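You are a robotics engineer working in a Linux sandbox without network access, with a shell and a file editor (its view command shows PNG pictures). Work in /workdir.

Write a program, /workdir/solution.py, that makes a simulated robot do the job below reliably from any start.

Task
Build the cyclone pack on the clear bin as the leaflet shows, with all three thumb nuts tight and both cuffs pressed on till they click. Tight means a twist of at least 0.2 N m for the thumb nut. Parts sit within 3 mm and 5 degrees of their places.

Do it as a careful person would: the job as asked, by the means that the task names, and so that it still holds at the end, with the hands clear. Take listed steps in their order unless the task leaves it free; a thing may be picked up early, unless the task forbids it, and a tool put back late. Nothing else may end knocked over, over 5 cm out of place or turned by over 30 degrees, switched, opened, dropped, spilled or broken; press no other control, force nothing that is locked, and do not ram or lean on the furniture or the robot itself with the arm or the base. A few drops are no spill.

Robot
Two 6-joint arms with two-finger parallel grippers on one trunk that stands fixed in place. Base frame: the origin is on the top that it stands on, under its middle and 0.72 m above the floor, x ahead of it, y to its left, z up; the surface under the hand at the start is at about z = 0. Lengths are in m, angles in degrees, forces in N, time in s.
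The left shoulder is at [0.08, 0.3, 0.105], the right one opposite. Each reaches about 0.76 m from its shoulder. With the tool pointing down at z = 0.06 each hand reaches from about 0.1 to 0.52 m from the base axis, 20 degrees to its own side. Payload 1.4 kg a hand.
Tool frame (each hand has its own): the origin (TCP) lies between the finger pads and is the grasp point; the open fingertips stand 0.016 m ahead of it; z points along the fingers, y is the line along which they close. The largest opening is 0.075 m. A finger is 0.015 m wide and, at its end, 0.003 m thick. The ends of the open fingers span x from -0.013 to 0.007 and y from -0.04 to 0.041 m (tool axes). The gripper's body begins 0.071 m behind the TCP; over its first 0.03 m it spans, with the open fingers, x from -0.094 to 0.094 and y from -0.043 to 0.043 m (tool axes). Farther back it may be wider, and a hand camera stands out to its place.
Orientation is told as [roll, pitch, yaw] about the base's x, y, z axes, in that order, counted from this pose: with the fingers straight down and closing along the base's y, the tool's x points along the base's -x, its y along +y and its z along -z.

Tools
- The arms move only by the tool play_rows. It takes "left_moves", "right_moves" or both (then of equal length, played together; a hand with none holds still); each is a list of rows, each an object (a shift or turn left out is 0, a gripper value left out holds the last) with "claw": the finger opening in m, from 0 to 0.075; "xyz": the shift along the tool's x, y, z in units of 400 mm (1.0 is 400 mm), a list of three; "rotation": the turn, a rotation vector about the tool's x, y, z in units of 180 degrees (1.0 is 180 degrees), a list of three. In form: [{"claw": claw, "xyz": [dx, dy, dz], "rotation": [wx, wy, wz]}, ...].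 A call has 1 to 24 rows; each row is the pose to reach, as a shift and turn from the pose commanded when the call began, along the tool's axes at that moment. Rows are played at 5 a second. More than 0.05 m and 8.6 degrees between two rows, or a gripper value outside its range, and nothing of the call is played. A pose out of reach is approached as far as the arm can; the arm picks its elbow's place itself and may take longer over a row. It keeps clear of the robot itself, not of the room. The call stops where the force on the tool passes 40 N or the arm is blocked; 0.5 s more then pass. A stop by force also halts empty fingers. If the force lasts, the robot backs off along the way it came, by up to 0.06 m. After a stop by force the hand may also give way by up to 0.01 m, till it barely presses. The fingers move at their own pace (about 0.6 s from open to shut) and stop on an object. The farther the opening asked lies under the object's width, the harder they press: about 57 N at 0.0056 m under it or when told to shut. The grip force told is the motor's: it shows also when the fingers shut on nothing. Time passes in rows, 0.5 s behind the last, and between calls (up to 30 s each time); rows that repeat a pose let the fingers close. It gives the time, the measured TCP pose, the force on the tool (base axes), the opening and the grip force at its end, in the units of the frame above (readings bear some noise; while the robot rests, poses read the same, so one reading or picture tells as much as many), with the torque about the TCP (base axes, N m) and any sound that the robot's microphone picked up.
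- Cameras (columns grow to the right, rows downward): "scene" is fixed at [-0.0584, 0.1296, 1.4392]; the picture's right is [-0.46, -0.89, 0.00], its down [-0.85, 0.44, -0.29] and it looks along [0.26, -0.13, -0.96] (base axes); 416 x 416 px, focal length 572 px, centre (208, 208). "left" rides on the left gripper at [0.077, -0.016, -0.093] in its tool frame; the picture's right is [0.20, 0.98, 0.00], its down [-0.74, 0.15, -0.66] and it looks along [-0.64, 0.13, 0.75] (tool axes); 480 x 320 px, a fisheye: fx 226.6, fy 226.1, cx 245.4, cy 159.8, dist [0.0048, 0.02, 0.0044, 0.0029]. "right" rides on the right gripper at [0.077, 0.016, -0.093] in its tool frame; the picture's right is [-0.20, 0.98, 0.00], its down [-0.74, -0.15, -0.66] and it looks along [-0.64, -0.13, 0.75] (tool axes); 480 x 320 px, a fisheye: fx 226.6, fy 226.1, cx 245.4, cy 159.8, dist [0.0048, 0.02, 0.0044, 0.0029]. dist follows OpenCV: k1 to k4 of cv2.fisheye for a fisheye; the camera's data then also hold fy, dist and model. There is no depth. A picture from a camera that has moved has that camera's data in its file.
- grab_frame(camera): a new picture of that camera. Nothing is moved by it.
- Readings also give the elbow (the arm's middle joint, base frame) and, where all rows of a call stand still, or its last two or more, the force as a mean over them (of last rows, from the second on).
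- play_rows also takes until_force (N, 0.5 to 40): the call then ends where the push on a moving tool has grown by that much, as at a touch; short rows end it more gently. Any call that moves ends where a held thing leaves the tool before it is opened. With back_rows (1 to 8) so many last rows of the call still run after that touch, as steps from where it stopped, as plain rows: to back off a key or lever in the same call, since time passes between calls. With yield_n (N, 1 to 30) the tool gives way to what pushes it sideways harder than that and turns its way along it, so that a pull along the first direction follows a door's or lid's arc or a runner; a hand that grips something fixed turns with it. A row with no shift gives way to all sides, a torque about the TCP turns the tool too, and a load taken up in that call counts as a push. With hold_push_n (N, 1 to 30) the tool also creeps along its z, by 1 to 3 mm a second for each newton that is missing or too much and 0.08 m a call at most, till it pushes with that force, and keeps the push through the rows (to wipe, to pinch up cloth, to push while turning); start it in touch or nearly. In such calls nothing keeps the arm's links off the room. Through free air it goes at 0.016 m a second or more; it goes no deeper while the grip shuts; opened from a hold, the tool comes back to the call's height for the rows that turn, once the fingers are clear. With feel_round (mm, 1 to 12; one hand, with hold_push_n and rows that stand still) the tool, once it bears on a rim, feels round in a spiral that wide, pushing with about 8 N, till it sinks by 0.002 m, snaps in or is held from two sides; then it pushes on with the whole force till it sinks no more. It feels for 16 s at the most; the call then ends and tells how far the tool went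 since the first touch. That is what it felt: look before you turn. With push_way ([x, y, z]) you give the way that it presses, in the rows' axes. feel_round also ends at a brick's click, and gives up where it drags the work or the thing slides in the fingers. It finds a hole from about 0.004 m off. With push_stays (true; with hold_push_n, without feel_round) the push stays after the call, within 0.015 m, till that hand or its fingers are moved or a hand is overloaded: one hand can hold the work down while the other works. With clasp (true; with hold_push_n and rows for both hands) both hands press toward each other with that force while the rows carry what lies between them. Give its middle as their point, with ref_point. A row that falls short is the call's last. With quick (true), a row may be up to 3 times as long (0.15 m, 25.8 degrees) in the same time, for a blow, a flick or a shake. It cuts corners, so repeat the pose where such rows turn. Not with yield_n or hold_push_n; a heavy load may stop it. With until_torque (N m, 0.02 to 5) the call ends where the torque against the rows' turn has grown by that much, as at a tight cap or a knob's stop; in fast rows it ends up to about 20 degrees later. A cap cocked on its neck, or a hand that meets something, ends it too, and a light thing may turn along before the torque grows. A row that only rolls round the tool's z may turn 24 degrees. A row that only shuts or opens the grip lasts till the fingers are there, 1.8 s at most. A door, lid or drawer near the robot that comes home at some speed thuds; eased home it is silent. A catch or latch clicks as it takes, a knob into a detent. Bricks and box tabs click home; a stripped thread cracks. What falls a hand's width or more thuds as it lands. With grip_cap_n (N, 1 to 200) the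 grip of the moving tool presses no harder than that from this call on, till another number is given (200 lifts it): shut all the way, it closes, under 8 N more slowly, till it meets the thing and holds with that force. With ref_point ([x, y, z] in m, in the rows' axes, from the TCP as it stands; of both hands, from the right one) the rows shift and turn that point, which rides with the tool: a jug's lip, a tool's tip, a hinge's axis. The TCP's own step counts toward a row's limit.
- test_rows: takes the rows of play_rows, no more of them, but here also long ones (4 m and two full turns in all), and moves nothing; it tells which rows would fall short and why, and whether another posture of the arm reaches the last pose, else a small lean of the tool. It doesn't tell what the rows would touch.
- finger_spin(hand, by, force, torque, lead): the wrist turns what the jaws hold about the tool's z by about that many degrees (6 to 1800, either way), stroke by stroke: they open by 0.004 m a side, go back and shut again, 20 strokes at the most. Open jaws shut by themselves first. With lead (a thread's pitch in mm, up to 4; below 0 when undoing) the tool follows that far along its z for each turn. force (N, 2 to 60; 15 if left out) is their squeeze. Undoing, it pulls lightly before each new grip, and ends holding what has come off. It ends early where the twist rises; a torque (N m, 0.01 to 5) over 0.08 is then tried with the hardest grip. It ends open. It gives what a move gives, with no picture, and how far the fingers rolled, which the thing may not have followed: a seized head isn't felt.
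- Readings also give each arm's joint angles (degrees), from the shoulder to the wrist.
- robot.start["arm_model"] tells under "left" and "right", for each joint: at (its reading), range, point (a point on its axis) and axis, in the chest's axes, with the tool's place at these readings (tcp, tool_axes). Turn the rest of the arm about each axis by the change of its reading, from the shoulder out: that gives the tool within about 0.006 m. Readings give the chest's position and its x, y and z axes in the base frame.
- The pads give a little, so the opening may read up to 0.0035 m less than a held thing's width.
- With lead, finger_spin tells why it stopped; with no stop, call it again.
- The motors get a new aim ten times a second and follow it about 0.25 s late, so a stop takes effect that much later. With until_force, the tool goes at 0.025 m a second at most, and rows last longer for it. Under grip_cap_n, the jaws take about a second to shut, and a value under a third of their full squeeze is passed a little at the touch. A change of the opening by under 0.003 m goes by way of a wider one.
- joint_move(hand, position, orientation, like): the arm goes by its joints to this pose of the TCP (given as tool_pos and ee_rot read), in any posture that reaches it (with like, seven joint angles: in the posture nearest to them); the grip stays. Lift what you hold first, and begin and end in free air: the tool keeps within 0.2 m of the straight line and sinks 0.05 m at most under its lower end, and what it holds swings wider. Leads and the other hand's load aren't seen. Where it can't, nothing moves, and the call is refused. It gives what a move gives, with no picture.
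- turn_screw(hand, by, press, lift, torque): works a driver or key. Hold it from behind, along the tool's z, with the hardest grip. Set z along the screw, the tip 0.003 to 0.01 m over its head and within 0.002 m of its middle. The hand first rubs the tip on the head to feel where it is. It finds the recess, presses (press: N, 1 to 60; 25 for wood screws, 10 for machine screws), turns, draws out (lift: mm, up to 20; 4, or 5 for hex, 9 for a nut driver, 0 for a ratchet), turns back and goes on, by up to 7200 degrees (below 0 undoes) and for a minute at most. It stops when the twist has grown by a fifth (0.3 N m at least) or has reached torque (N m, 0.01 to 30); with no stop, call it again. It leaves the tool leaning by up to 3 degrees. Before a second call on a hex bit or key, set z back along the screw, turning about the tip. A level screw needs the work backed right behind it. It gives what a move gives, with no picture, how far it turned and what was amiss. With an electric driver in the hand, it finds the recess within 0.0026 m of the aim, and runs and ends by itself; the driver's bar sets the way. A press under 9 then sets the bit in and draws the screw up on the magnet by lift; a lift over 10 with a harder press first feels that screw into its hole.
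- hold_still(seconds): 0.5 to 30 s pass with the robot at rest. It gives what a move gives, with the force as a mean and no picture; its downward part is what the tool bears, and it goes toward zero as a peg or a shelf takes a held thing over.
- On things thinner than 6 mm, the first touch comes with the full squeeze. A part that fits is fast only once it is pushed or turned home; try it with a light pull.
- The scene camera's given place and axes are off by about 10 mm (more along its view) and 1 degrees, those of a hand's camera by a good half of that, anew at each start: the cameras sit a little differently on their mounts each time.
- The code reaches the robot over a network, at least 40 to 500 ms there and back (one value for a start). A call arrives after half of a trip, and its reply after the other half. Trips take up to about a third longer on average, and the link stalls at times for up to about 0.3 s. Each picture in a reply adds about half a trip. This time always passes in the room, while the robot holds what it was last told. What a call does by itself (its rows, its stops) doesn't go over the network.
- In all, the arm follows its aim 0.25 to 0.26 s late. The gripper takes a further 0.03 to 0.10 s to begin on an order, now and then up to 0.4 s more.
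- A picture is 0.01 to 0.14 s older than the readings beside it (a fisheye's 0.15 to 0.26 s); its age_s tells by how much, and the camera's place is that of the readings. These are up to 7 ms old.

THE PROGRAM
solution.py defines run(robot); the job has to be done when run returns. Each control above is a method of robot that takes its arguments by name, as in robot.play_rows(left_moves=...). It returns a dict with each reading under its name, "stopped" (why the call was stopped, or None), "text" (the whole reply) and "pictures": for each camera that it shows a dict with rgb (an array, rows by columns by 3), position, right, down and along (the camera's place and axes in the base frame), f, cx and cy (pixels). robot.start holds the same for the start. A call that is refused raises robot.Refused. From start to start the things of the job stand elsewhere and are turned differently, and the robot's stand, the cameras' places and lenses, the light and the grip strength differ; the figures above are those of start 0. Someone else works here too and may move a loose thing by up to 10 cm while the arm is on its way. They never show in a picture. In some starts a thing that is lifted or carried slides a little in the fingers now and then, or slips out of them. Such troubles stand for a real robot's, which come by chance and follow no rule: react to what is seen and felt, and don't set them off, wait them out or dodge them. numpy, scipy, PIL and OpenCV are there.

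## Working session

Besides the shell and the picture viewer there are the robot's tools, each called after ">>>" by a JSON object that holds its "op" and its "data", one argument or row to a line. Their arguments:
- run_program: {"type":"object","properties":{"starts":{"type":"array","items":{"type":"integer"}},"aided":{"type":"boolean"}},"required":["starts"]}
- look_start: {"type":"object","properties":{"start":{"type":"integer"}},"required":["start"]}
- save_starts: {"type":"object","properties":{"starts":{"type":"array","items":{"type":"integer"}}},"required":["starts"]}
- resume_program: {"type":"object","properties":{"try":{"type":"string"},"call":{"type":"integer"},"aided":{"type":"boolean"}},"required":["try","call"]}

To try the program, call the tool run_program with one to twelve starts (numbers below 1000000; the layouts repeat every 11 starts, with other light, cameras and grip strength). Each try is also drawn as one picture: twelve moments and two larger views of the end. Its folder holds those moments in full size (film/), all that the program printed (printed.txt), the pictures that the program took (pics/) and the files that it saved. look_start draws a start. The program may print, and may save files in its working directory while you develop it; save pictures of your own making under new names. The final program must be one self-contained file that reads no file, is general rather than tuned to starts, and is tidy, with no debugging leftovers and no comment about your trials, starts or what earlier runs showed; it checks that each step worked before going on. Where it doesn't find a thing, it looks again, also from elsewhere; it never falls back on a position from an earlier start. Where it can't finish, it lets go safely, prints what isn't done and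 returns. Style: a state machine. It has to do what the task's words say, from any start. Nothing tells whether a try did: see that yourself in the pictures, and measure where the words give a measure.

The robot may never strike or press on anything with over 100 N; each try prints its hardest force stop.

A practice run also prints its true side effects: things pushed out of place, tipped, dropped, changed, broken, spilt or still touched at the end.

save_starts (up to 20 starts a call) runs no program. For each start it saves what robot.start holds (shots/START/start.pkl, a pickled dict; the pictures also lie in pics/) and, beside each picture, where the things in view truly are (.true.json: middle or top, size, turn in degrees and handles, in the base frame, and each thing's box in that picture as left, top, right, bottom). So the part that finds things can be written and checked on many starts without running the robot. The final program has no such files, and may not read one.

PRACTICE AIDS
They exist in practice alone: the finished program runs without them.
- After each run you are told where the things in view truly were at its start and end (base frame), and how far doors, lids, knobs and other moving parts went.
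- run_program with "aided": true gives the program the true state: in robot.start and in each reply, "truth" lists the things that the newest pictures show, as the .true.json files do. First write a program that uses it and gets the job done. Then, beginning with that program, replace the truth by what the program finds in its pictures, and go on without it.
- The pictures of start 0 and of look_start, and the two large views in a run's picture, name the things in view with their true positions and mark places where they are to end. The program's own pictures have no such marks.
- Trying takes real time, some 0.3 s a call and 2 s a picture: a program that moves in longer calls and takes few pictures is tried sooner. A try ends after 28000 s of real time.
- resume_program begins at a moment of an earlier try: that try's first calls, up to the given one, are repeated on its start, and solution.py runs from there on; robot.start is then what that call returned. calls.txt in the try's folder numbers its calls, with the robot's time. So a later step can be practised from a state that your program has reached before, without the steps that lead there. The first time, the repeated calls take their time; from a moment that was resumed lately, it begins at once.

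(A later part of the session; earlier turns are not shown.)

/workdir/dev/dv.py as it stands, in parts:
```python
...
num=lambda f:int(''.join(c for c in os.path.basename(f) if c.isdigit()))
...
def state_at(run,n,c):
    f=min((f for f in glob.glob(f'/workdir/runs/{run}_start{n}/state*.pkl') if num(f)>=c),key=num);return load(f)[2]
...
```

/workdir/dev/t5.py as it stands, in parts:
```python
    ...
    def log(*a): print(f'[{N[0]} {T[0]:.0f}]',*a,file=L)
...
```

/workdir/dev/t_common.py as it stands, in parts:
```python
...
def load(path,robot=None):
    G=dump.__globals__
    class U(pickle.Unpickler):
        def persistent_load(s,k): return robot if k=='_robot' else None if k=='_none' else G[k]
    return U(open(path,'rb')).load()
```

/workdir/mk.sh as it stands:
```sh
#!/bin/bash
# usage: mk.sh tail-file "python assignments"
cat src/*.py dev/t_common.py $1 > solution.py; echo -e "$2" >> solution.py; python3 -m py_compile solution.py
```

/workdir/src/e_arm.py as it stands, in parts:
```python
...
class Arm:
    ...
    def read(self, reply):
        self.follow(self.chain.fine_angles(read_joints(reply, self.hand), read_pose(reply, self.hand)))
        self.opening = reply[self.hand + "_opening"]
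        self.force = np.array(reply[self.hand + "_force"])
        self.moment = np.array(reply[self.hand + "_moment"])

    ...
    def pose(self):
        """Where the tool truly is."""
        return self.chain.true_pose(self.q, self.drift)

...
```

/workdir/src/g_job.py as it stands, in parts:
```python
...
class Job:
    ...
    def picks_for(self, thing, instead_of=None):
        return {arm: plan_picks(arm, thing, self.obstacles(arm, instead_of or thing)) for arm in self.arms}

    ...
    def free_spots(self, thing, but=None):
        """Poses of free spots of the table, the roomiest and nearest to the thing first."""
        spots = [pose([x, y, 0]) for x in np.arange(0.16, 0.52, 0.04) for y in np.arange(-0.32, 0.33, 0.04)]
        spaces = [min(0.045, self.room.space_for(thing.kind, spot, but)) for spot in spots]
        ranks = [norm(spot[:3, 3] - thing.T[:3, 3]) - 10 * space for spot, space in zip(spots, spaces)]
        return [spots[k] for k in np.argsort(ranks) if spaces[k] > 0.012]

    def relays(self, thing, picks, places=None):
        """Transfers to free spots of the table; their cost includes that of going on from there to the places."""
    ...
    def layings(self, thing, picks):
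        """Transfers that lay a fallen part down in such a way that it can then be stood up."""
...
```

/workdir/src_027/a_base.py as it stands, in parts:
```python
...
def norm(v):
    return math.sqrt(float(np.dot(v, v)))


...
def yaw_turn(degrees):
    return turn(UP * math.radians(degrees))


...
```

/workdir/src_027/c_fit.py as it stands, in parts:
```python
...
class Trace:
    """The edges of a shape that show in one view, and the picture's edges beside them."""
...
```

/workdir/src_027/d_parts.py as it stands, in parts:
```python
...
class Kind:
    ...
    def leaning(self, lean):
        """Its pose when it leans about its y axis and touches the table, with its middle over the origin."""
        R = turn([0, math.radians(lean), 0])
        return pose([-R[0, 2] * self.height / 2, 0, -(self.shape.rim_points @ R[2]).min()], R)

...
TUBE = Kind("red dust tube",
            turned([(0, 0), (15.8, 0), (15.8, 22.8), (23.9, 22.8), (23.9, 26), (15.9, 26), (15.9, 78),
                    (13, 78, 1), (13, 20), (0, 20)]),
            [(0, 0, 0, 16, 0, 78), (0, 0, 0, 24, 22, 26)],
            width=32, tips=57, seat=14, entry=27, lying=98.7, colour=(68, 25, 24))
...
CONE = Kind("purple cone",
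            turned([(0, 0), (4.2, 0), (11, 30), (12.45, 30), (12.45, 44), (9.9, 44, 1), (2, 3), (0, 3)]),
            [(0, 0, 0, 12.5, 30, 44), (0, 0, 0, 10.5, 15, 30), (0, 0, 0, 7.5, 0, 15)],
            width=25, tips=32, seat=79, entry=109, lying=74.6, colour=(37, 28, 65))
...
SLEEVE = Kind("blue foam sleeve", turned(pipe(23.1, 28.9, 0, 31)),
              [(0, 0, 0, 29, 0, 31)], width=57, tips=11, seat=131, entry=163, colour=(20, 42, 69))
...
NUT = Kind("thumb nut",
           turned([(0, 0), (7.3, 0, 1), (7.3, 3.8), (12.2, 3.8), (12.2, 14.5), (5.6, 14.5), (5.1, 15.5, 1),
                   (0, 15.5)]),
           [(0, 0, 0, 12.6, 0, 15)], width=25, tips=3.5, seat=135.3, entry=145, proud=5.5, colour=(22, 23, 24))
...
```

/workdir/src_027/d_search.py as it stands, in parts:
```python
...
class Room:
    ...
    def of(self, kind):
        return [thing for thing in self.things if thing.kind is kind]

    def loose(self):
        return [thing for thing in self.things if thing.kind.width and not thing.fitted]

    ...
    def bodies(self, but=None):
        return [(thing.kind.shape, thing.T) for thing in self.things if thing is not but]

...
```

```bash
cd /workdir; cat > /tmp/t.py <<'EOF'
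exec(open('/workdir/dev/dv.py').read())
job=state_at('027',37,80)
for t in job.room.loose()[:20:3]:
    t0=time.time();picks=job.picks_for(t);r=job.relays(t,picks);print(t.kind.name,len(r),len({id(x.pick) for x in r}),r and round(r[0].cost,2),round(time.time()-t0,1),job.layings(t,picks))
for kind in (CONE,SLEEVE,NUT,TUBE):
    t=job.room.of(kind)[0];sp=job.free_spots(t)[0];t.T=sp@pose(R=yaw_turn(70))@kind.leaning(kind.lying)
    t0=time.time();picks=job.picks_for(t);r=job.relays(t,picks);t1=time.time();l=job.layings(t,picks)
    print(kind.name,sum(map(len,picks.values())),len(r),round(t1-t0,1),len(l),round(time.time()-t1,1))
EOF
python3 /tmp/t.py; cat dev/h1.py | cut -c1-220; cat dev/mc.py | cut -c1-200 | head -50
```

```text
black cone carrier 3 3 1.97 3.5 []
purple filter lid 17 15 1.34 6.3 []
red dust tube 1273 241 0.05 32.4 []
yellow outlet cuff 741 128 0.16 24.7 []
purple cone 291 49 2.44 18.2 []
purple cone 697 122 0.75 24.0 []
thumb nut 131 37 0.2 14.9 []
purple cone 21 143 6.4 71 18.4
blue foam sleeve 10 33 2.8 46 14.2
thumb nut 8 0 0.2 31 55.3
red dust tube 15 44 3.8 88 16.7
exec(open('/workdir/dev/dv.py').read())
import re
def held_fits(kind,T,v):
    across=v.tool[:3,1];ahead=np.cross(across,UP)/norm(across[:2])
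    frame=pose(apply(v.tool,PAD),np.c_[ahead,across,np.cross(ahead,across)]);body=[(kind.shape,T)]
    fit=fit_shapes(body,[v],[0.7*MM,0.3*MM,0.7*MM,0.006,0.03,0.02],frame)
    best=None;step=np.zeros(6);Q=[]
    for axis,offs in [(2,(0,-3*MM,-6*MM,-10*MM))]+[(5,(-.21,-.14,-.07,.07,.14,.21))]*bool(kind.period)+[(4,(-.2,-.1,.1,.2))]+[(5,(-.07,.07))]*bool(kind.period):
        fits=[fit_shapes(body,[v],[3*MM,0.3*MM,6*MM,0.01,0.1,0.1],frame,reach=6,start=step+o*np.eye(6)[axis]) for o in offs]+[best]*bool(best)
        best=max(fits,key=lambda f:f.quality);step=best.step;Q.append(round(best.quality,2))
    return fit,best,Q
for n in map(int,sys.argv[2:]):
    run=sys.argv[1];d=f'/workdir/runs/{run}_start{n}';g={}
    for c in re.findall(r'\[(\d+) \d+\]    held',open(d+'/log.txt').read()):
        _,st,v,th,held,_=load(f'{d}/views/{c}.pkl');kind=next(k for k in COUNTS if k.name==th.kind.name)
        fit,best,Q=held_fits(kind,v.tool@held,v)
        if best.quality>fit.quality+0.05: print(n,c,st[:4],kind.name[-7:],round(fit.quality,2),Q,(best.step*np.r_[[1e3]*3,[57.3]*3]).round(1).tolist(),v.opening,flush=True)
exec(open('/workdir/dev/dv.py').read())
Arm.allows=lambda *a:True
def travel(a,path,claw=None,pace=1): a.q=path[-1];return True
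Arm.travel=travel
Job.setback=lambda j,t,s:None
def scene(n,k,seed):
    rng=np.random.default_rng(seed)
    job=state_at('024',n,0);R=refresh(job)
    job.todo=[(kind,spot) for kind,spots in LEAFLET_STEPS for spot in spots]
    for kind,spot in job.todo[:k]:
        ts=[t for t in R.loose() if t.kind is kind];t=ts[rng.integers(len(ts))];t.T=job.seat_of(kind,spot);t.fitted=True
    job.todo=job.todo[k:];kind=job.todo[0][0]
    ts=[t for t in R.loose() if t.kind is kind];th=ts[rng.integers(len(ts))]
    for t in ts:
        if t is not th: spot=job.todo[0][1];job.todo.pop(0);t.T=job.seat_of(kind,spot);t.fitted=True
    for _ in range(100):
        a=rng.uniform(0,6.283);T=shifted(th.T,rng.uniform(.05,.1)*np.array([np.cos(a),np.sin(a),0]))
        if R.space_for(kind,T,th)>2*MM and abs(T[1,3])<0.40-0.5*kind.radius and 0.02<T[0,3]<0.72: th.T=T;return job,th
    return None,None
def play(job,th):
    hist=[]
    for _ in range(5):
        s=job.choose()
        if s is None: return False,hist
        tr=job.transfer;job.arm.q=job.arm.chain.solve(shifted(tr.pick.T,tr.pick.aside+UP*(tr.pick.rise+3*MM)),0.0)
        if job.arm.q is None: job.arm.q=tr.pick.path[0]
        job.held=inverse(tr.grasp);job.arm.claw=0;job.arm.opening=job.thing.kind.width-MM
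        ok=job.bring_to(tr);job.held=None;hist.append((job.thing.kind.name[-5:],tr.arm.hand[0],tr.tilt,round(tr.cost,1),bool(job.spot))+(() if ok else('BARRED',)))
        if not ok: return False,hist
        if job.spot: return True,hist
        job.thing.T=tr.goal
    return False,hist
if __name__=='__main__' and len(sys.argv)>2:
  for seed in range(int(sys.argv[1]),int(sys.argv[2]),2):
    rng=np.random.default_rng(seed);n=int(rng.integers(12,23));k=int(rng.integers(19));job,th=scene(n,k,seed)
    if job is None: continue
    p=th.T[:2,3].round(3);t=time.process_time();ok,hist=play(job,th)
    print(seed,n,k,'ok' if ok else 'FAIL',th.kind.name[-8:],p,f'{time.process_time()-t:.0f}s',hist,flush=True)
```

```bash
cd /workdir; cat > /tmp/t.py <<'EOF'
exec(open('/workdir/dev/dv.py').read())
import re
for n in (34,36,43):
    d=f'/workdir/runs/027_start{n}';S=sorted(glob.glob(d+'/state*.pkl'),key=num);out=[]
    for c in re.findall(r'\[(\d+) \d+\]    held',open(d+'/log.txt').read()):
        _,st,v,th,held,_=load(f'{d}/views/{c}.pkl');kind=th.kind
        R=load([s for s in S if num(s)<=int(c)][-1])[2].room
        me=min(R.of(kind),key=lambda t:norm(t.T[:3,3]-th.T[:3,3]))
        T=v.tool@held;a=len(Trace(v,kind.shape,T).points);b=len(Trace(v,kind.shape,T,R.bodies(me)).points)
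        if b<0.9*a or a<35: out.append(f'{c}:{st[:3]}:{kind.name[-4:]}:{a}>{b}')
    print(n,out)
EOF
python3 /tmp/t.py
```

```text
34 ['138:ins:tube:118>93', '415:ins:cone:68>59', '452:ins:cone:67>51', '648:car: nut:29>29', '653:ins: nut:29>29', '772:car: nut:34>34', '776:ins: nut:34>25', '786:ins: nut:35>3', '798:ins: nut:35>5', '810:ins: nut:35>8', '820:ins: nut:35>28', '833:ins: nut:35>5', '844:ins: nut:35>13', '856:ins: nut:35>30', '890:ins: nut:35>27', '898:ins: nut:34>4', '909:ins: nut:33>12', '920:ins: nut:33>10', '931:ins: nut:33>4', '942:ins: nut:33>12', '953:ins: nut:33>12', '964:ins: nut:34>8', '978:set: nut:37>0', '1006:car: nut:33>33', '1010:ins: nut:32>32']
36 ['140:ins:tube:117>97', '436:ins:cone:71>63', '709:car: nut:32>32', '713:ins: nut:31>31', '845:car: nut:34>34', '849:ins: nut:34>34', '979:ins: nut:37>17', '988:ins: nut:37>2']
43 ['140:ins:tube:122>100', '425:ins:cone:66>56', '729:car: nut:31>31', '733:ins: nut:31>31', '856:car: nut:34>34', '860:ins: nut:33>33', '872:ins: nut:32>32', '1002:ins: nut:34>24']
```

```bash
cd /workdir; ./mk.sh dev/t5.py ""; rm -rf src_028; cp -r src src_028
```

```text
(no output)
```

>>> {"op": "run_program", "data": {
  "starts": [46,47,48,49,50,51,52,53,54,55,56,57],
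  "aided": true
}}

```text
start 46: the program ran to its end; ended at 2358 s after 1208 calls; force stops 0; side effects: none; picture: runs/028_start46/film.png
truly, at the start (base frame, m): red dust tube middle [0.22, -0.069, 0.039], turned -139.0 degrees; mesh shroud middle [0.475, 0.122, 0.026], turned 90.0 degrees; black cone carrier middle [0.219, 0.235, 0.022], turned 145.0 degrees; purple cone middle [0.237, 0.035, 0.022], turned 166.0 degrees; purple cone middle [0.161, 0.07, 0.022], turned -155.0 degrees; purple cone middle [0.315, -0.253, 0.022], turned 170.0 degrees; purple cone middle [0.144, -0.095, 0.022], turned -68.0 degrees; purple cone middle [0.261, -0.308, 0.022], turned 111.0 degrees; orange gasket middle [0.431, 0.342, 0.008], turned -169.0 degrees; grey vortex plate middle [0.426, -0.277, 0.018], turned -92.0 degrees; white pleated filter middle [0.235, -0.244, 0.016], turned 26.0 degrees; blue foam sleeve middle [0.5, -0.046, 0.016], turned -135.0 degrees; purple filter lid middle [0.59, -0.239, 0.03], turned -7.0 degrees; thumb nut middle [0.351, -0.101, 0.008], turned 53.0 degrees; thumb nut middle [0.502, 0.052, 0.008], turned -93.0 degrees; thumb nut middle [0.371, 0.219, 0.008], turned -150.0 degrees
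truly, at the end (base frame, m): red dust tube middle [0.37, 0.001, 0.053], turned -122.0 degrees; mesh shroud middle [0.37, 0.001, 0.066], turned 61.0 degrees; black cone carrier middle [0.365, 0.01, 0.125], turned 30.0 degrees; purple cone middle [0.338, -0.019, 0.101], turned 140.0 degrees; purple cone middle [0.338, 0.019, 0.101], turned -37.0 degrees; orange gasket middle [0.365, -0.01, 0.131], turned 150.0 degrees; grey vortex plate middle [0.381, 0.001, 0.133], turned -90.0 degrees; purple filter lid middle [0.365, 0.01, 0.161], turned 30.0 degrees; thumb nut middle [0.335, -0.061, 0.144], turned -69.0 degrees; thumb nut middle [0.44, 0.0, 0.144], turned -141.0 degrees; thumb nut middle [0.335, 0.061, 0.144], turned 124.0 degrees; yellow outlet cuff middle [0.37, 0.0, 0.195], turned 11.0 degrees; green inlet cuff middle [0.289, 0.0, 0.08], turned -159.0 degrees; grey battery cover middle [0.258, -0.457, 0.011], turned -90.0 degrees; white side brush middle [0.353, -0.467, 0.007], turned -90.0 degrees; orange t-shirt middle [0.115, 0.534, 0.026]
Done: red dust tube.
Done: green inlet cuff.
Done: mesh shroud.
Done: black cone carrier.
Done: purple cone.
Done: purple cone.
Done: purple cone.
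Done: purple cone.
Done: purple cone.
Setback: the purple cone needs a new grip.
Done: purple cone.
Done: orange gasket.
Done: grey vortex plate.
Done: white pleated filter.
Done: blue foam sleeve.
Done: purple filter lid.
The nut took a twist of 0.50 N m.
Done: thumb nut.
The nut took a twist of 0.69 N m.
Done: thumb nut.
Setback: the thumb nut needs a new grip.
The nut took a twist of 0.69 N m.
Done: thumb nut.
The nut took a twist of 0.54 N m.
The nut took a twist of 0.48 N m.
Done: yellow outlet cuff.
left: []

start 47: the program ran to its end; ended at 2270 s after 1182 calls; force stops 0; side effects: none; picture: runs/028_start47/film.png
truly, at the start (base frame, m): red dust tube middle [0.162, 0.144, 0.039], turned 137.0 degrees; mesh shroud middle [0.128, -0.087, 0.026], turned 125.0 degrees; black cone carrier middle [0.289, 0.282, 0.022], turned -76.0 degrees; purple cone middle [0.192, -0.218, 0.022], turned -130.0 degrees; purple cone middle [0.499, 0.126, 0.022], turned -86.0 degrees; purple cone middle [0.35, 0.147, 0.022], turned 44.0 degrees; purple cone middle [0.359, 0.087, 0.022], turned 16.0 degrees; purple cone middle [0.248, 0.046, 0.022], turned -156.0 degrees; purple cone middle [0.45, 0.123, 0.022], turned -42.0 degrees; orange gasket middle [0.474, 0.253, 0.008], turned -95.0 degrees; grey vortex plate middle [0.435, -0.264, 0.018], turned -90.0 degrees; white pleated filter middle [0.308, -0.273, 0.016], turned -43.0 degrees; blue foam sleeve middle [0.401, -0.139, 0.016], turned -107.0 degrees; purple filter lid middle [0.623, -0.277, 0.03], turned -23.0 degrees; thumb nut middle [0.278, 0.115, 0.008], turned 106.0 degrees; thumb nut middle [0.514, -0.032, 0.008], turned -17.0 degrees
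truly, at the end (base frame, m): black cone carrier middle [0.382, 0.0, 0.125], turned -90.0 degrees; orange gasket middle [0.382, 0.0, 0.131], turned -90.0 degrees; grey vortex plate middle [0.381, 0.0, 0.133], turned -90.0 degrees; purple filter lid middle [0.365, 0.01, 0.161], turned 30.0 degrees; thumb nut middle [0.335, 0.061, 0.144], turned 55.0 degrees; thumb nut middle [0.335, -0.061, 0.144], turned -73.0 degrees; yellow outlet cuff middle [0.37, 0.0, 0.195], turned 30.0 degrees; green inlet cuff middle [0.289, 0.0, 0.08], turned 68.0 degrees; grey battery cover middle [0.258, -0.457, 0.011], turned -90.0 degrees; white side brush middle [0.353, -0.467, 0.007], turned -90.0 degrees; orange t-shirt middle [0.115, 0.534, 0.026]; blue battery pack middle [0.245, -0.567, 0.017], turned -90.0 degrees; orange drive module middle [0.345, -0.572, 0.03], turned -90.0 degrees; folded grey t-shirt middle [0.395, 0.569, 0.031], turned -89.0 degrees; purple main brush middle [0.43, -0.502, 0.02], turned -90.0 degrees; folded grey t-shirt middle [0.403, 0.574, 0.01], turned -91.0 degrees
Done: red dust tube.
Done: green inlet cuff.
Done: mesh shroud.
Done: black cone carrier.
Done: purple cone.
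Done: purple cone.
Done: purple cone.
Done: purple cone.
Done: purple cone.
Done: purple cone.
Done: orange gasket.
Done: grey vortex plate.
Done: white pleated filter.
Done: blue foam sleeve.
Done: purple filter lid.
The nut took a twist of 0.55 N m.
Done: thumb nut.
The nut took a twist of 0.55 N m.
Done: thumb nut.
The nut took a twist of 0.51 N m.
Done: thumb nut.
The nut took a twist of 0.55 N m.
The nut took a twist of 0.51 N m.
Setback: the yellow outlet cuff needs a new grip.
Done: yellow outlet cuff.
left: []

start 48: the program ran to its end; ended at 2264 s after 1263 calls; force stops 0; side effects: none; picture: runs/028_start48/film.png
truly, at the start (base frame, m): red dust tube middle [0.21, 0.024, 0.039], turned -12.0 degrees; mesh shroud middle [0.37, 0.128, 0.026], turned -69.0 degrees; black cone carrier middle [0.278, 0.324, 0.022], turned 1.0 degrees; purple cone middle [0.111, 0.154, 0.022], turned -33.0 degrees; purple cone middle [0.069, -0.087, 0.022], turned 117.0 degrees; purple cone middle [0.17, -0.278, 0.022], turned 25.0 degrees; purple cone middle [0.246, 0.1, 0.022], turned 137.0 degrees; purple cone middle [0.143, -0.07, 0.022], turned 92.0 degrees; purple cone middle [0.041, -0.159, 0.022], turned -43.0 degrees; orange gasket middle [0.465, 0.263, 0.008], turned -3.0 degrees; grey vortex plate middle [0.398, -0.246, 0.018], turned -89.0 degrees; white pleated filter middle [0.265, 0.21, 0.016], turned -138.0 degrees; blue foam sleeve middle [0.4, -0.128, 0.016], turned -168.0 degrees; purple filter lid middle [0.631, -0.265, 0.03], turned 179.0 degrees; thumb nut middle [0.495, 0.055, 0.008], turned 126.0 degrees; thumb nut middle [0.526, -0.108, 0.008], turned -15.0 degrees
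truly, at the end (base frame, m): black cone carrier middle [0.382, 0.0, 0.125], turned -90.0 degrees; orange gasket middle [0.382, 0.0, 0.131], turned -90.0 degrees; grey vortex plate middle [0.382, 0.0, 0.133], turned -90.0 degrees; purple filter lid middle [0.382, 0.0, 0.161], turned -90.0 degrees; thumb nut middle [0.335, 0.061, 0.144], turned 56.0 degrees; thumb nut middle [0.335, -0.061, 0.144], turned -23.0 degrees; thumb nut middle [0.44, 0.0, 0.144], turned 10.0 degrees; yellow outlet cuff middle [0.371, 0.0, 0.195], turned -148.0 degrees; green inlet cuff middle [0.289, 0.0, 0.08], turned -120.0 degrees; grey battery cover middle [0.258, -0.457, 0.011], turned -90.0 degrees; white side brush middle [0.353, -0.467, 0.007], turned -90.0 degrees; orange t-shirt middle [0.115, 0.534, 0.026]; blue battery pack middle [0.245, -0.567, 0.017], turned -90.0 degrees; orange drive module middle [0.345, -0.572, 0.03], turned -90.0 degrees; purple main brush middle [0.43, -0.502, 0.02], turned -90.0 degrees; folded grey t-shirt middle [0.395, 0.569, 0.031], turned -89.0 degrees
Done: red dust tube.
Done: green inlet cuff.
Setback: the mesh shroud is not where it was.
Done: mesh shroud.
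Done: black cone carrier.
Done: purple cone.
Done: purple cone.
Done: purple cone.
Done: purple cone.
Done: purple cone.
Setback: the purple cone needs a new grip.
Done: purple cone.
Done: orange gasket.
Done: grey vortex plate.
Done: white pleated filter.
Done: blue foam sleeve.
Done: purple filter lid.
The nut took a twist of 0.51 N m.
Done: thumb nut.
The nut took a twist of 0.46 N m.
Done: thumb nut.
Setback: the thumb nut needs a new grip.
The nut took a twist of 0.55 N m.
Done: thumb nut.
The nut took a twist of 0.46 N m.
The nut took a twist of 0.56 N m.
Done: yellow outlet cuff.
left: []

start 49: the program ran to its end; ended at 1994 s after 1034 calls; force stops 0; side effects: none; picture: runs/028_start49/film.png
truly, at the start (base frame, m): red dust tube middle [0.212, 0.108, 0.039], turned 66.0 degrees; mesh shroud middle [0.333, 0.15, 0.026], turned -91.0 degrees; black cone carrier middle [0.26, 0.296, 0.022], turned -58.0 degrees; purple cone middle [0.276, 0.041, 0.022], turned 177.0 degrees; purple cone middle [0.081, -0.055, 0.022], turned -167.0 degrees; purple cone middle [0.114, -0.104, 0.022], turned -161.0 degrees; purple cone middle [0.489, 0.013, 0.022], turned 10.0 degrees; purple cone middle [0.342, -0.341, 0.022], turned 120.0 degrees; purple cone middle [0.487, -0.107, 0.022], turned -117.0 degrees; orange gasket middle [0.462, 0.213, 0.008], turned -86.0 degrees; grey vortex plate middle [0.382, -0.235, 0.018], turned -94.0 degrees; white pleated filter middle [0.396, -0.119, 0.016], turned -94.0 degrees; blue foam sleeve middle [0.212, -0.055, 0.016], turned -127.0 degrees; purple filter lid middle [0.598, -0.256, 0.03], turned -165.0 degrees; thumb nut middle [0.517, -0.054, 0.008], turned 103.0 degrees; thumb nut middle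 [0.33, -0.12, 0.008], turned -120.0 degrees
truly, at the end (base frame, m): red dust tube middle [0.369, 0.0, 0.053], turned 65.0 degrees; mesh shroud middle [0.369, 0.001, 0.066], turned -120.0 degrees; black cone carrier middle [0.365, -0.01, 0.126], turned 150.0 degrees; purple cone middle [0.338, 0.018, 0.101], turned -115.0 degrees; purple cone middle [0.338, -0.018, 0.101], turned -179.0 degrees; orange gasket middle [0.381, 0.0, 0.131], turned -90.0 degrees; grey vortex plate middle [0.401, -0.162, 0.029], turned -76.0 degrees; white pleated filter middle [0.38, -0.115, 0.016], turned -116.0 degrees; blue foam sleeve middle [0.212, -0.055, 0.016], turned -127.0 degrees; purple filter lid middle [0.598, -0.256, 0.03], turned -165.0 degrees; thumb nut middle [0.517, -0.054, 0.008], turned 103.0 degrees; yellow outlet cuff middle [0.262, -0.299, 0.014], turned -11.0 degrees; grey battery cover middle [0.258, -0.457, 0.011], turned -90.0 degrees; white side brush middle [0.353, -0.467, 0.007], turned -90.0 degrees; orange t-shirt middle [0.115, 0.534, 0.026]; blue battery pack middle [0.245, -0.567, 0.017], turned -90.0 degrees
Done: red dust tube.
Done: green inlet cuff.
Done: mesh shroud.
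Done: black cone carrier.
Done: purple cone.
Done: purple cone.
Done: purple cone.
Done: purple cone.
Done: purple cone.
Done: purple cone.
Done: orange gasket.
Setback: the grey vortex plate slipped out of the fingers.
Setback: the grey vortex plate is not to be seen.
Setback: the grey vortex plate is not to be seen.
Setback: the grey vortex plate is not to be seen.
Setback: the grey vortex plate is not to be seen.
left: ['grey vortex plate', 'white pleated filter', 'blue foam sleeve', 'purple filter lid', 'thumb nut', 'thumb nut', 'thumb nut', 'yellow outlet cuff']

start 50: the program ran to its end; ended at 2201 s after 1219 calls; force stops 0; side effects: none; picture: runs/028_start50/film.png
truly, at the start (base frame, m): red dust tube middle [0.272, 0.125, 0.039], turned -179.0 degrees; mesh shroud middle [0.441, 0.103, 0.026], turned 28.0 degrees; black cone carrier middle [0.213, 0.271, 0.022], turned 98.0 degrees; purple cone middle [0.185, 0.076, 0.022], turned 14.0 degrees; purple cone middle [0.238, 0.067, 0.022], turned -53.0 degrees; purple cone middle [0.22, -0.052, 0.022], turned -159.0 degrees; purple cone middle [0.227, 0.011, 0.022], turned -126.0 degrees; purple cone middle [0.218, -0.305, 0.022], turned 176.0 degrees; purple cone middle [0.107, -0.152, 0.022], turned 47.0 degrees; orange gasket middle [0.463, 0.246, 0.008], turned -100.0 degrees; grey vortex plate middle [0.398, -0.235, 0.018], turned -99.0 degrees; white pleated filter middle [0.48, -0.11, 0.016], turned -93.0 degrees; blue foam sleeve middle [0.506, -0.025, 0.016], turned -151.0 degrees; purple filter lid middle [0.587, -0.247, 0.03], turned -163.0 degrees; thumb nut middle [0.126, 0.082, 0.008], turned -76.0 degrees; thumb nut middle [0.523, 0.07, 0.008], turned 79.0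 degrees
truly, at the end (base frame, m): black cone carrier middle [0.365, 0.009, 0.125], turned 30.0 degrees; purple cone middle [0.338, 0.019, 0.101], turned -39.0 degrees; orange gasket middle [0.381, 0.0, 0.131], turned -90.0 degrees; grey vortex plate middle [0.381, 0.0, 0.133], turned -90.0 degrees; purple filter lid middle [0.365, -0.01, 0.161], turned 150.0 degrees; thumb nut middle [0.335, -0.061, 0.144], turned -171.0 degrees; thumb nut middle [0.44, 0.0, 0.144], turned 50.0 degrees; thumb nut middle [0.335, 0.061, 0.144], turned -130.0 degrees; yellow outlet cuff middle [0.37, 0.0, 0.195], turned -107.0 degrees; green inlet cuff middle [0.289, 0.0, 0.08], turned -173.0 degrees; grey battery cover middle [0.258, -0.457, 0.011], turned -90.0 degrees; white side brush middle [0.353, -0.467, 0.007], turned -90.0 degrees; blue battery pack middle [0.245, -0.567, 0.017], turned -90.0 degrees; orange t-shirt middle [0.115, 0.534, 0.026]; orange drive module middle [0.345, -0.572, 0.03], turned -90.0 degrees; purple main brush middle [0.43, -0.502, 0.02], turned -90.0 degrees
Done: red dust tube.
Done: green inlet cuff.
Done: mesh shroud.
Done: black cone carrier.
Done: purple cone.
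Done: purple cone.
Setback: the purple cone is not where it was.
Done: purple cone.
Done: purple cone.
Done: purple cone.
Setback: the purple cone needs a new grip.
Done: purple cone.
Done: orange gasket.
Done: grey vortex plate.
Done: white pleated filter.
Done: blue foam sleeve.
Done: purple filter lid.
The nut took a twist of 0.46 N m.
Done: thumb nut.
The nut took a twist of 0.50 N m.
Done: thumb nut.
The nut took a twist of 0.48 N m.
Done: thumb nut.
The nut took a twist of 0.48 N m.
The nut took a twist of 0.55 N m.
Done: yellow outlet cuff.
left: []

start 51: the program ran to its end; ended at 2279 s after 1201 calls; force stops 0; side effects: none; picture: runs/028_start51/film.png
truly, at the start (base frame, m): red dust tube middle [0.332, 0.13, 0.039], turned 93.0 degrees; mesh shroud middle [0.471, -0.123, 0.026], turned -9.0 degrees; black cone carrier middle [0.26, 0.253, 0.022], turned -174.0 degrees; purple cone middle [0.139, 0.028, 0.022], turned -161.0 degrees; purple cone middle [0.172, 0.137, 0.022], turned -143.0 degrees; purple cone middle [0.183, -0.025, 0.022], turned -155.0 degrees; purple cone middle [0.497, -0.048, 0.022], turned 169.0 degrees; purple cone middle [0.271, 0.12, 0.022], turned -52.0 degrees; purple cone middle [0.204, -0.18, 0.022], turned 89.0 degrees; orange gasket middle [0.459, 0.294, 0.008], turned -160.0 degrees; grey vortex plate middle [0.416, -0.262, 0.018], turned 95.0 degrees; white pleated filter middle [0.191, -0.263, 0.016], turned 24.0 degrees; blue foam sleeve middle [0.104, -0.046, 0.016], turned 56.0 degrees; purple filter lid middle [0.601, -0.271, 0.03], turned -90.0 degrees; thumb nut middle [0.393, -0.136, 0.008], turned -142.0 degrees; thumb nut middle [0.493, 0.003, 0.008], turned -130.0 degrees
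truly, at the end (base frame, m): black cone carrier middle [0.365, -0.01, 0.125], turned 150.0 degrees; orange gasket middle [0.365, -0.01, 0.131], turned 150.0 degrees; grey vortex plate middle [0.365, -0.01, 0.133], turned 150.0 degrees; purple filter lid middle [0.382, 0.0, 0.161], turned -90.0 degrees; thumb nut middle [0.335, -0.061, 0.144], turned -165.0 degrees; thumb nut middle [0.44, 0.0, 0.144], turned -127.0 degrees; thumb nut middle [0.335, 0.061, 0.144], turned 26.0 degrees; yellow outlet cuff middle [0.37, 0.0, 0.195], turned -133.0 degrees; green inlet cuff middle [0.289, 0.0, 0.08], turned -173.0 degrees; grey battery cover middle [0.258, -0.457, 0.011], turned -90.0 degrees; white side brush middle [0.353, -0.467, 0.007], turned -90.0 degrees; blue battery pack middle [0.245, -0.567, 0.017], turned -90.0 degrees; orange t-shirt middle [0.115, 0.534, 0.026]; orange drive module middle [0.345, -0.572, 0.03], turned -90.0 degrees; purple main brush middle [0.43, -0.502, 0.02], turned -90.0 degrees; folded grey t-shirt middle [0.395, 0.569, 0.031], turned -89.0 degrees
Done: red dust tube.
Done: green inlet cuff.
Done: mesh shroud.
Done: black cone carrier.
Done: purple cone.
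Done: purple cone.
Done: purple cone.
Done: purple cone.
Done: purple cone.
Setback: the purple cone is not where it was.
Setback: the purple cone needs a new grip.
Done: purple cone.
Done: orange gasket.
Done: grey vortex plate.
Done: white pleated filter.
Done: blue foam sleeve.
Done: purple filter lid.
The nut took a twist of 0.48 N m.
Done: thumb nut.
The nut took a twist of 0.50 N m.
Done: thumb nut.
The nut took a twist of 0.50 N m.
Done: thumb nut.
The nut took a twist of 0.46 N m.
The nut took a twist of 0.47 N m.
Done: yellow outlet cuff.
left: []

start 52: the program ran to its end; ended at 2214 s after 1236 calls; force stops 0; side effects: none; picture: runs/028_start52/film.png
truly, at the start (base frame, m): red dust tube middle [0.296, 0.146, 0.039], turned 73.0 degrees; mesh shroud middle [0.364, -0.121, 0.026], turned -91.0 degrees; black cone carrier middle [0.27, 0.267, 0.022], turned 171.0 degrees; purple cone middle [0.279, -0.316, 0.022], turned 123.0 degrees; purple cone middle [0.516, 0.095, 0.022], turned 62.0 degrees; purple cone middle [0.447, 0.135, 0.022], turned 82.0 degrees; purple cone middle [0.236, -0.008, 0.022], turned -139.0 degrees; purple cone middle [0.193, -0.114, 0.022], turned 167.0 degrees; purple cone middle [0.514, -0.036, 0.022], turned -61.0 degrees; orange gasket middle [0.46, 0.263, 0.008], turned -90.0 degrees; grey vortex plate middle [0.398, -0.272, 0.018], turned -178.0 degrees; white pleated filter middle [0.115, 0.05, 0.016], turned 45.0 degrees; blue foam sleeve middle [0.443, -0.147, 0.016], turned -83.0 degrees; purple filter lid middle [0.58, -0.255, 0.03], turned 163.0 degrees; thumb nut middle [0.398, 0.109, 0.008], turned -178.0 degrees; thumb nut middle [0.225, 0.084, 0.008], turned 141.0 degrees
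truly, at the end (base frame, m): red dust tube middle [0.37, 0.0, 0.053], turned 58.0 degrees; mesh shroud middle [0.369, 0.0, 0.066], turned -167.0 degrees; black cone carrier middle [0.365, 0.01, 0.125], turned 30.0 degrees; purple cone middle [0.338, 0.019, 0.101], turned 31.0 degrees; purple cone middle [0.338, -0.019, 0.101], turned -111.0 degrees; orange gasket middle [0.381, 0.0, 0.131], turned -91.0 degrees; grey vortex plate middle [0.381, 0.0, 0.133], turned -90.0 degrees; purple filter lid middle [0.365, -0.01, 0.161], turned 150.0 degrees; thumb nut middle [0.335, 0.061, 0.144], turned 98.0 degrees; thumb nut middle [0.335, -0.061, 0.144], turned 58.0 degrees; thumb nut middle [0.44, 0.0, 0.144], turned 99.0 degrees; yellow outlet cuff middle [0.371, 0.0, 0.195], turned 38.0 degrees; green inlet cuff middle [0.289, 0.0, 0.08], turned -76.0 degrees; grey battery cover middle [0.258, -0.457, 0.011], turned -90.0 degrees; white side brush middle [0.353, -0.467, 0.007], turned -90.0 degrees; blue battery pack middle [0.245, -0.567, 0.017], turned -90.0 degrees
Done: red dust tube.
Done: green inlet cuff.
Done: mesh shroud.
Done: black cone carrier.
Done: purple cone.
Done: purple cone.
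Setback: the purple cone is not where it was.
Done: purple cone.
Done: purple cone.
Done: purple cone.
Setback: the purple cone needs a new grip.
Done: purple cone.
Done: orange gasket.
Done: grey vortex plate.
Done: white pleated filter.
Done: blue foam sleeve.
Done: purple filter lid.
The nut took a twist of 0.51 N m.
Done: thumb nut.
The nut took a twist of 0.48 N m.
Done: thumb nut.
The thumb nut sticks 9 mm above its seat.
The nut took a twist of 0.55 N m.
Done: thumb nut.
The nut took a twist of 0.46 N m.
The nut took a twist of 0.48 N m.
Done: yellow outlet cuff.
left: []

start 53: the program ran to its end; ended at 2243 s after 1184 calls; force stops 0; side effects: none; picture: runs/028_start53/film.png
truly, at the start (base frame, m): red dust tube middle [0.113, 0.075, 0.039], turned 95.0 degrees; mesh shroud middle [0.276, 0.152, 0.026], turned 149.0 degrees; black cone carrier middle [0.207, 0.28, 0.022], turned 94.0 degrees; purple cone middle [0.203, 0.146, 0.022], turned -7.0 degrees; purple cone middle [0.228, -0.071, 0.022], turned 174.0 degrees; purple cone middle [0.52, -0.209, 0.022], turned 84.0 degrees; purple cone middle [0.518, -0.261, 0.022], turned -175.0 degrees; purple cone middle [0.188, 0.027, 0.022], turned 10.0 degrees; orange gasket middle [0.42, 0.28, 0.008], turned 25.0 degrees; grey vortex plate middle [0.416, -0.245, 0.018], turned -90.0 degrees; white pleated filter middle [0.353, -0.125, 0.016], turned 161.0 degrees; blue foam sleeve middle [0.457, -0.123, 0.016], turned -81.0 degrees; purple filter lid middle [0.637, -0.262, 0.03], turned -110.0 degrees; thumb nut middle [0.248, 0.037, 0.008], turned -127.0 degrees; thumb nut middle [0.486, 0.029, 0.008], turned -9.0 degrees; thumb nut middle [0.524, -0.077, 0.008], turned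 -168.0 degrees
truly, at the end (base frame, m): red dust tube middle [0.37, -0.001, 0.053], turned 50.0 degrees; mesh shroud middle [0.369, -0.001, 0.066], turned 133.0 degrees; black cone carrier middle [0.365, -0.01, 0.125], turned 150.0 degrees; purple cone middle [0.337, -0.018, 0.101], turned -38.0 degrees; orange gasket middle [0.365, 0.01, 0.131], turned 30.0 degrees; grey vortex plate middle [0.381, 0.0, 0.133], turned -90.0 degrees; purple filter lid middle [0.381, 0.0, 0.161], turned -90.0 degrees; thumb nut middle [0.44, 0.0, 0.144], turned -158.0 degrees; thumb nut middle [0.335, 0.061, 0.144], turned -3.0 degrees; thumb nut middle [0.335, -0.061, 0.144], turned 108.0 degrees; yellow outlet cuff middle [0.37, 0.0, 0.195], turned 180.0 degrees; green inlet cuff middle [0.289, 0.0, 0.08], turned 141.0 degrees; grey battery cover middle [0.258, -0.457, 0.011], turned -90.0 degrees; white side brush middle [0.353, -0.467, 0.007], turned -90.0 degrees; blue battery pack middle [0.245, -0.567, 0.017], turned -90.0 degrees; orange t-shirt middle [0.115, 0.534, 0.026]
Done: red dust tube.
Setback: the green inlet cuff needs a new grip.
Done: green inlet cuff.
Done: mesh shroud.
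Done: black cone carrier.
Done: purple cone.
Done: purple cone.
Done: purple cone.
Done: purple cone.
Done: purple cone.
Done: purple cone.
Done: orange gasket.
Done: grey vortex plate.
Done: white pleated filter.
Done: blue foam sleeve.
Done: purple filter lid.
The nut took a twist of 0.47 N m.
Done: thumb nut.
The nut took a twist of 0.59 N m.
Done: thumb nut.
Setback: the thumb nut needs a new grip.
The nut took a twist of 0.57 N m.
Done: thumb nut.
The nut took a twist of 0.46 N m.
The nut took a twist of 0.56 N m.
Done: yellow outlet cuff.
left: []

start 54: the program ran to its end; ended at 2591 s after 1211 calls; force stops 0; side effects: none; picture: runs/028_start54/film.png
truly, at the start (base frame, m): red dust tube middle [0.474, 0.218, 0.039], turned -118.0 degrees; mesh shroud middle [0.287, 0.142, 0.026], turned 161.0 degrees; black cone carrier middle [0.318, 0.267, 0.022], turned -85.0 degrees; purple cone middle [0.125, -0.216, 0.022], turned -37.0 degrees; purple cone middle [0.528, -0.05, 0.022], turned -138.0 degrees; purple cone middle [0.17, -0.153, 0.022], turned -22.0 degrees; purple cone middle [0.461, -0.12, 0.022], turned 136.0 degrees; purple cone middle [0.481, -0.344, 0.022], turned -4.0 degrees; purple cone middle [0.395, 0.141, 0.022], turned -92.0 degrees; orange gasket middle [0.479, 0.335, 0.008], turned 0.0 degrees; grey vortex plate middle [0.417, -0.236, 0.018], turned -90.0 degrees; white pleated filter middle [0.182, -0.081, 0.016], turned 99.0 degrees; blue foam sleeve middle [0.178, 0.044, 0.016], turned 118.0 degrees; purple filter lid middle [0.607, -0.243, 0.03], turned 41.0 degrees; thumb nut middle [0.106, 0.051, 0.008], turned 101.0 degrees; thumb nut middle [0.484, 0.053, 0.008], turned 162.0 degrees
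truly, at the end (base frame, m): black cone carrier middle [0.381, 0.001, 0.125], turned -90.0 degrees; orange gasket middle [0.381, 0.0, 0.131], turned -90.0 degrees; grey vortex plate middle [0.381, 0.0, 0.133], turned -90.0 degrees; purple filter lid middle [0.365, 0.01, 0.161], turned 30.0 degrees; thumb nut middle [0.335, -0.061, 0.144], turned -15.0 degrees; thumb nut middle [0.335, 0.061, 0.144], turned 93.0 degrees; thumb nut middle [0.44, 0.0, 0.144], turned 100.0 degrees; yellow outlet cuff middle [0.37, 0.0, 0.195], turned 113.0 degrees; green inlet cuff middle [0.289, 0.0, 0.08], turned 113.0 degrees; grey battery cover middle [0.258, -0.457, 0.011], turned -90.0 degrees; white side brush middle [0.353, -0.467, 0.007], turned -90.0 degrees; orange t-shirt middle [0.115, 0.534, 0.026]; blue battery pack middle [0.245, -0.567, 0.017], turned -90.0 degrees; orange drive module middle [0.345, -0.572, 0.03], turned -90.0 degrees; purple main brush middle [0.43, -0.502, 0.02], turned -90.0 degrees; folded grey t-shirt middle [0.395, 0.569, 0.031], turned -89.0 degrees
Done: red dust tube.
Done: green inlet cuff.
Done: mesh shroud.
Done: black cone carrier.
Done: purple cone.
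Done: purple cone.
Done: purple cone.
Done: purple cone.
Done: purple cone.
Setback: the fingers did not get hold of the purple cone.
Setback: the purple cone needs a new grip.
Done: purple cone.
Done: orange gasket.
Done: grey vortex plate.
Done: white pleated filter.
Done: blue foam sleeve.
Done: purple filter lid.
The nut took a twist of 0.51 N m.
Done: thumb nut.
The nut took a twist of 0.54 N m.
Done: thumb nut.
The nut took a twist of 0.53 N m.
Done: thumb nut.
The nut took a twist of 0.51 N m.
The nut took a twist of 0.46 N m.
Done: yellow outlet cuff.
left: []

start 55: the program ran to its end; ended at 2126 s after 1188 calls; force stops 0; side effects: none; picture: runs/028_start55/film.png
truly, at the start (base frame, m): red dust tube middle [0.243, 0.09, 0.039], turned -56.0 degrees; mesh shroud middle [0.147, 0.116, 0.026], turned 93.0 degrees; black cone carrier middle [0.256, 0.241, 0.022], turned -174.0 degrees; purple cone middle [0.373, -0.118, 0.022], turned 17.0 degrees; purple cone middle [0.243, -0.34, 0.022], turned 123.0 degrees; purple cone middle [0.237, -0.285, 0.022], turned 178.0 degrees; purple cone middle [0.487, -0.354, 0.022], turned -19.0 degrees; orange gasket middle [0.476, 0.255, 0.008], turned -90.0 degrees; grey vortex plate middle [0.416, -0.245, 0.018], turned -90.0 degrees; white pleated filter middle [0.15, -0.078, 0.016], turned 153.0 degrees; blue foam sleeve middle [0.131, 0.013, 0.016], turned 73.0 degrees; purple filter lid middle [0.571, -0.216, 0.03], turned 86.0 degrees; thumb nut middle [0.334, 0.092, 0.008], turned 107.0 degrees; thumb nut middle [0.53, -0.003, 0.008], turned -124.0 degrees; thumb nut middle [0.366, 0.244, 0.008], turned -178.0 degrees; yellow outlet cuff middle [0.186, -0.3, 0.014], turned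 -89.0 degrees
truly, at the end (base frame, m): red dust tube middle [0.37, 0.0, 0.053], turned -70.0 degrees; mesh shroud middle [0.37, 0.001, 0.066], turned 63.0 degrees; black cone carrier middle [0.365, -0.01, 0.125], turned 150.0 degrees; purple cone middle [0.337, 0.019, 0.101], turned -133.0 degrees; purple cone middle [0.337, -0.018, 0.101], turned 24.0 degrees; orange gasket middle [0.382, 0.0, 0.131], turned -90.0 degrees; grey vortex plate middle [0.381, 0.001, 0.133], turned -90.0 degrees; purple filter lid middle [0.364, 0.01, 0.161], turned 30.0 degrees; thumb nut middle [0.44, 0.0, 0.144], turned 134.0 degrees; thumb nut middle [0.335, -0.061, 0.144], turned -175.0 degrees; thumb nut middle [0.335, 0.061, 0.144], turned 78.0 degrees; yellow outlet cuff middle [0.37, 0.0, 0.195], turned 45.0 degrees; green inlet cuff middle [0.289, 0.0, 0.08], turned -10.0 degrees; grey battery cover middle [0.258, -0.457, 0.011], turned -90.0 degrees; white side brush middle [0.353, -0.467, 0.007], turned -90.0 degrees; orange t-shirt middle [0.115, 0.534, 0.026]
Done: red dust tube.
Done: green inlet cuff.
Done: mesh shroud.
Done: black cone carrier.
Done: purple cone.
Done: purple cone.
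Done: purple cone.
Done: purple cone.
Done: purple cone.
Setback: the purple cone needs a new grip.
Done: purple cone.
Done: orange gasket.
Done: grey vortex plate.
Done: white pleated filter.
Done: blue foam sleeve.
Done: purple filter lid.
The nut took a twist of 0.48 N m.
Done: thumb nut.
The nut took a twist of 0.48 N m.
Done: thumb nut.
Setback: the thumb nut needs a new grip.
The nut took a twist of 0.48 N m.
Done: thumb nut.
The nut took a twist of 0.47 N m.
The nut took a twist of 0.50 N m.
Done: yellow outlet cuff.
left: []

start 56: the program ran to its end; ended at 2133 s after 1242 calls; force stops 0; side effects: none; picture: runs/028_start56/film.png
truly, at the start (base frame, m): red dust tube middle [0.259, -0.048, 0.039], turned 137.0 degrees; mesh shroud middle [0.196, 0.1, 0.026], turned 84.0 degrees; black cone carrier middle [0.318, 0.277, 0.022], turned -90.0 degrees; purple cone middle [0.33, 0.147, 0.022], turned -44.0 degrees; purple cone middle [0.249, 0.028, 0.022], turned -55.0 degrees; purple cone middle [0.442, -0.149, 0.022], turned 79.0 degrees; purple cone middle [0.508, -0.246, 0.022], turned -80.0 degrees; purple cone middle [0.245, -0.319, 0.022], turned 25.0 degrees; purple cone middle [0.519, -0.199, 0.022], turned -142.0 degrees; orange gasket middle [0.474, 0.263, 0.008], turned -91.0 degrees; grey vortex plate middle [0.379, -0.266, 0.018], turned -88.0 degrees; white pleated filter middle [0.504, 0.052, 0.016], turned 94.0 degrees; blue foam sleeve middle [0.158, -0.005, 0.016], turned -45.0 degrees; purple filter lid middle [0.674, -0.255, 0.03], turned -38.0 degrees; thumb nut middle [0.098, 0.105, 0.008], turned 71.0 degrees; thumb nut middle [0.268, 0.113, 0.008], turned -50.0 degrees
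truly, at the end (base frame, m): black cone carrier middle [0.381, 0.0, 0.125], turned -90.0 degrees; orange gasket middle [0.381, 0.0, 0.131], turned -90.0 degrees; grey vortex plate middle [0.381, 0.0, 0.133], turned -90.0 degrees; purple filter lid middle [0.365, 0.01, 0.161], turned 30.0 degrees; thumb nut middle [0.44, 0.0, 0.144], turned -80.0 degrees; thumb nut middle [0.335, -0.061, 0.144], turned -120.0 degrees; thumb nut middle [0.335, 0.061, 0.144], turned -33.0 degrees; yellow outlet cuff middle [0.37, 0.001, 0.195], turned 132.0 degrees; green inlet cuff middle [0.289, 0.0, 0.08], turned 123.0 degrees; grey battery cover middle [0.258, -0.457, 0.011], turned -90.0 degrees; white side brush middle [0.353, -0.467, 0.007], turned -90.0 degrees; orange t-shirt middle [0.115, 0.534, 0.026]; blue battery pack middle [0.245, -0.567, 0.017], turned -90.0 degrees; orange drive module middle [0.345, -0.572, 0.03], turned -90.0 degrees; purple main brush middle [0.43, -0.502, 0.02], turned -90.0 degrees; folded grey t-shirt middle [0.395, 0.569, 0.031], turned -89.0 degrees
Done: red dust tube.
Done: green inlet cuff.
Done: mesh shroud.
Done: black cone carrier.
Setback: the purple cone is not where it was.
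Done: purple cone.
Done: purple cone.
Done: purple cone.
Done: purple cone.
Done: purple cone.
Setback: the purple cone needs a new grip.
Done: purple cone.
Done: orange gasket.
Done: grey vortex plate.
Done: white pleated filter.
Done: blue foam sleeve.
Done: purple filter lid.
The nut took a twist of 0.46 N m.
Done: thumb nut.
The nut took a twist of 0.48 N m.
Done: thumb nut.
The nut took a twist of 0.46 N m.
Done: thumb nut.
The nut took a twist of 0.51 N m.
The nut took a twist of 0.46 N m.
Done: yellow outlet cuff.
left: []

start 57: the program ran to its end; ended at 2258 s after 1197 calls; force stops 0; side effects: none; picture: runs/028_start57/film.png
truly, at the start (base frame, m): red dust tube middle [0.22, -0.069, 0.039], turned -139.0 degrees; mesh shroud middle [0.475, 0.122, 0.026], turned 90.0 degrees; black cone carrier middle [0.219, 0.235, 0.022], turned 145.0 degrees; purple cone middle [0.132, -0.254, 0.022], turned 113.0 degrees; purple cone middle [0.237, 0.035, 0.022], turned 166.0 degrees; purple cone middle [0.161, 0.07, 0.022], turned -155.0 degrees; purple cone middle [0.315, -0.253, 0.022], turned 170.0 degrees; purple cone middle [0.144, -0.095, 0.022], turned -68.0 degrees; purple cone middle [0.261, -0.308, 0.022], turned 111.0 degrees; orange gasket middle [0.431, 0.342, 0.008], turned -169.0 degrees; grey vortex plate middle [0.426, -0.277, 0.018], turned -92.0 degrees; white pleated filter middle [0.235, -0.244, 0.016], turned 26.0 degrees; blue foam sleeve middle [0.5, -0.046, 0.016], turned -135.0 degrees; purple filter lid middle [0.59, -0.239, 0.03], turned -7.0 degrees; thumb nut middle [0.351, -0.101, 0.008], turned 53.0 degrees; thumb nut middle [0.502, 0.052, 0.008], turned -93.0 degrees
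truly, at the end (base frame, m): black cone carrier middle [0.365, 0.01, 0.125], turned 30.0 degrees; orange gasket middle [0.364, -0.009, 0.131], turned 150.0 degrees; grey vortex plate middle [0.381, 0.0, 0.133], turned -89.0 degrees; purple filter lid middle [0.364, 0.01, 0.161], turned 30.0 degrees; thumb nut middle [0.335, -0.061, 0.144], turned -60.0 degrees; thumb nut middle [0.44, 0.0, 0.144], turned -137.0 degrees; thumb nut middle [0.335, 0.061, 0.144], turned 124.0 degrees; yellow outlet cuff middle [0.37, 0.0, 0.195], turned 11.0 degrees; green inlet cuff middle [0.289, 0.0, 0.08], turned -159.0 degrees; grey battery cover middle [0.258, -0.457, 0.011], turned -90.0 degrees; white side brush middle [0.353, -0.467, 0.007], turned -90.0 degrees; blue battery pack middle [0.245, -0.567, 0.017], turned -90.0 degrees; orange t-shirt middle [0.115, 0.534, 0.026]; orange drive module middle [0.345, -0.572, 0.03], turned -90.0 degrees; purple main brush middle [0.43, -0.502, 0.02], turned -90.0 degrees; folded grey t-shirt middle [0.395, 0.569, 0.031], turned -89.0 degrees
Done: red dust tube.
The green inlet cuff sticks 7 mm above its seat.
Done: green inlet cuff.
Done: mesh shroud.
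Done: black cone carrier.
Done: purple cone.
Done: purple cone.
Done: purple cone.
Done: purple cone.
Done: purple cone.
Setback: the purple cone needs a new grip.
Done: purple cone.
The orange gasket sticks 22 mm above its seat.
Done: orange gasket.
Done: grey vortex plate.
Done: white pleated filter.
Done: blue foam sleeve.
Done: purple filter lid.
The nut took a twist of 0.50 N m.
Done: thumb nut.
The nut took a twist of 0.58 N m.
Done: thumb nut.
Setback: the thumb nut needs a new grip.
The nut took a twist of 0.46 N m.
Done: thumb nut.
The nut took a twist of 0.47 N m.
The nut took a twist of 0.48 N m.
Done: yellow outlet cuff.
left: []
```

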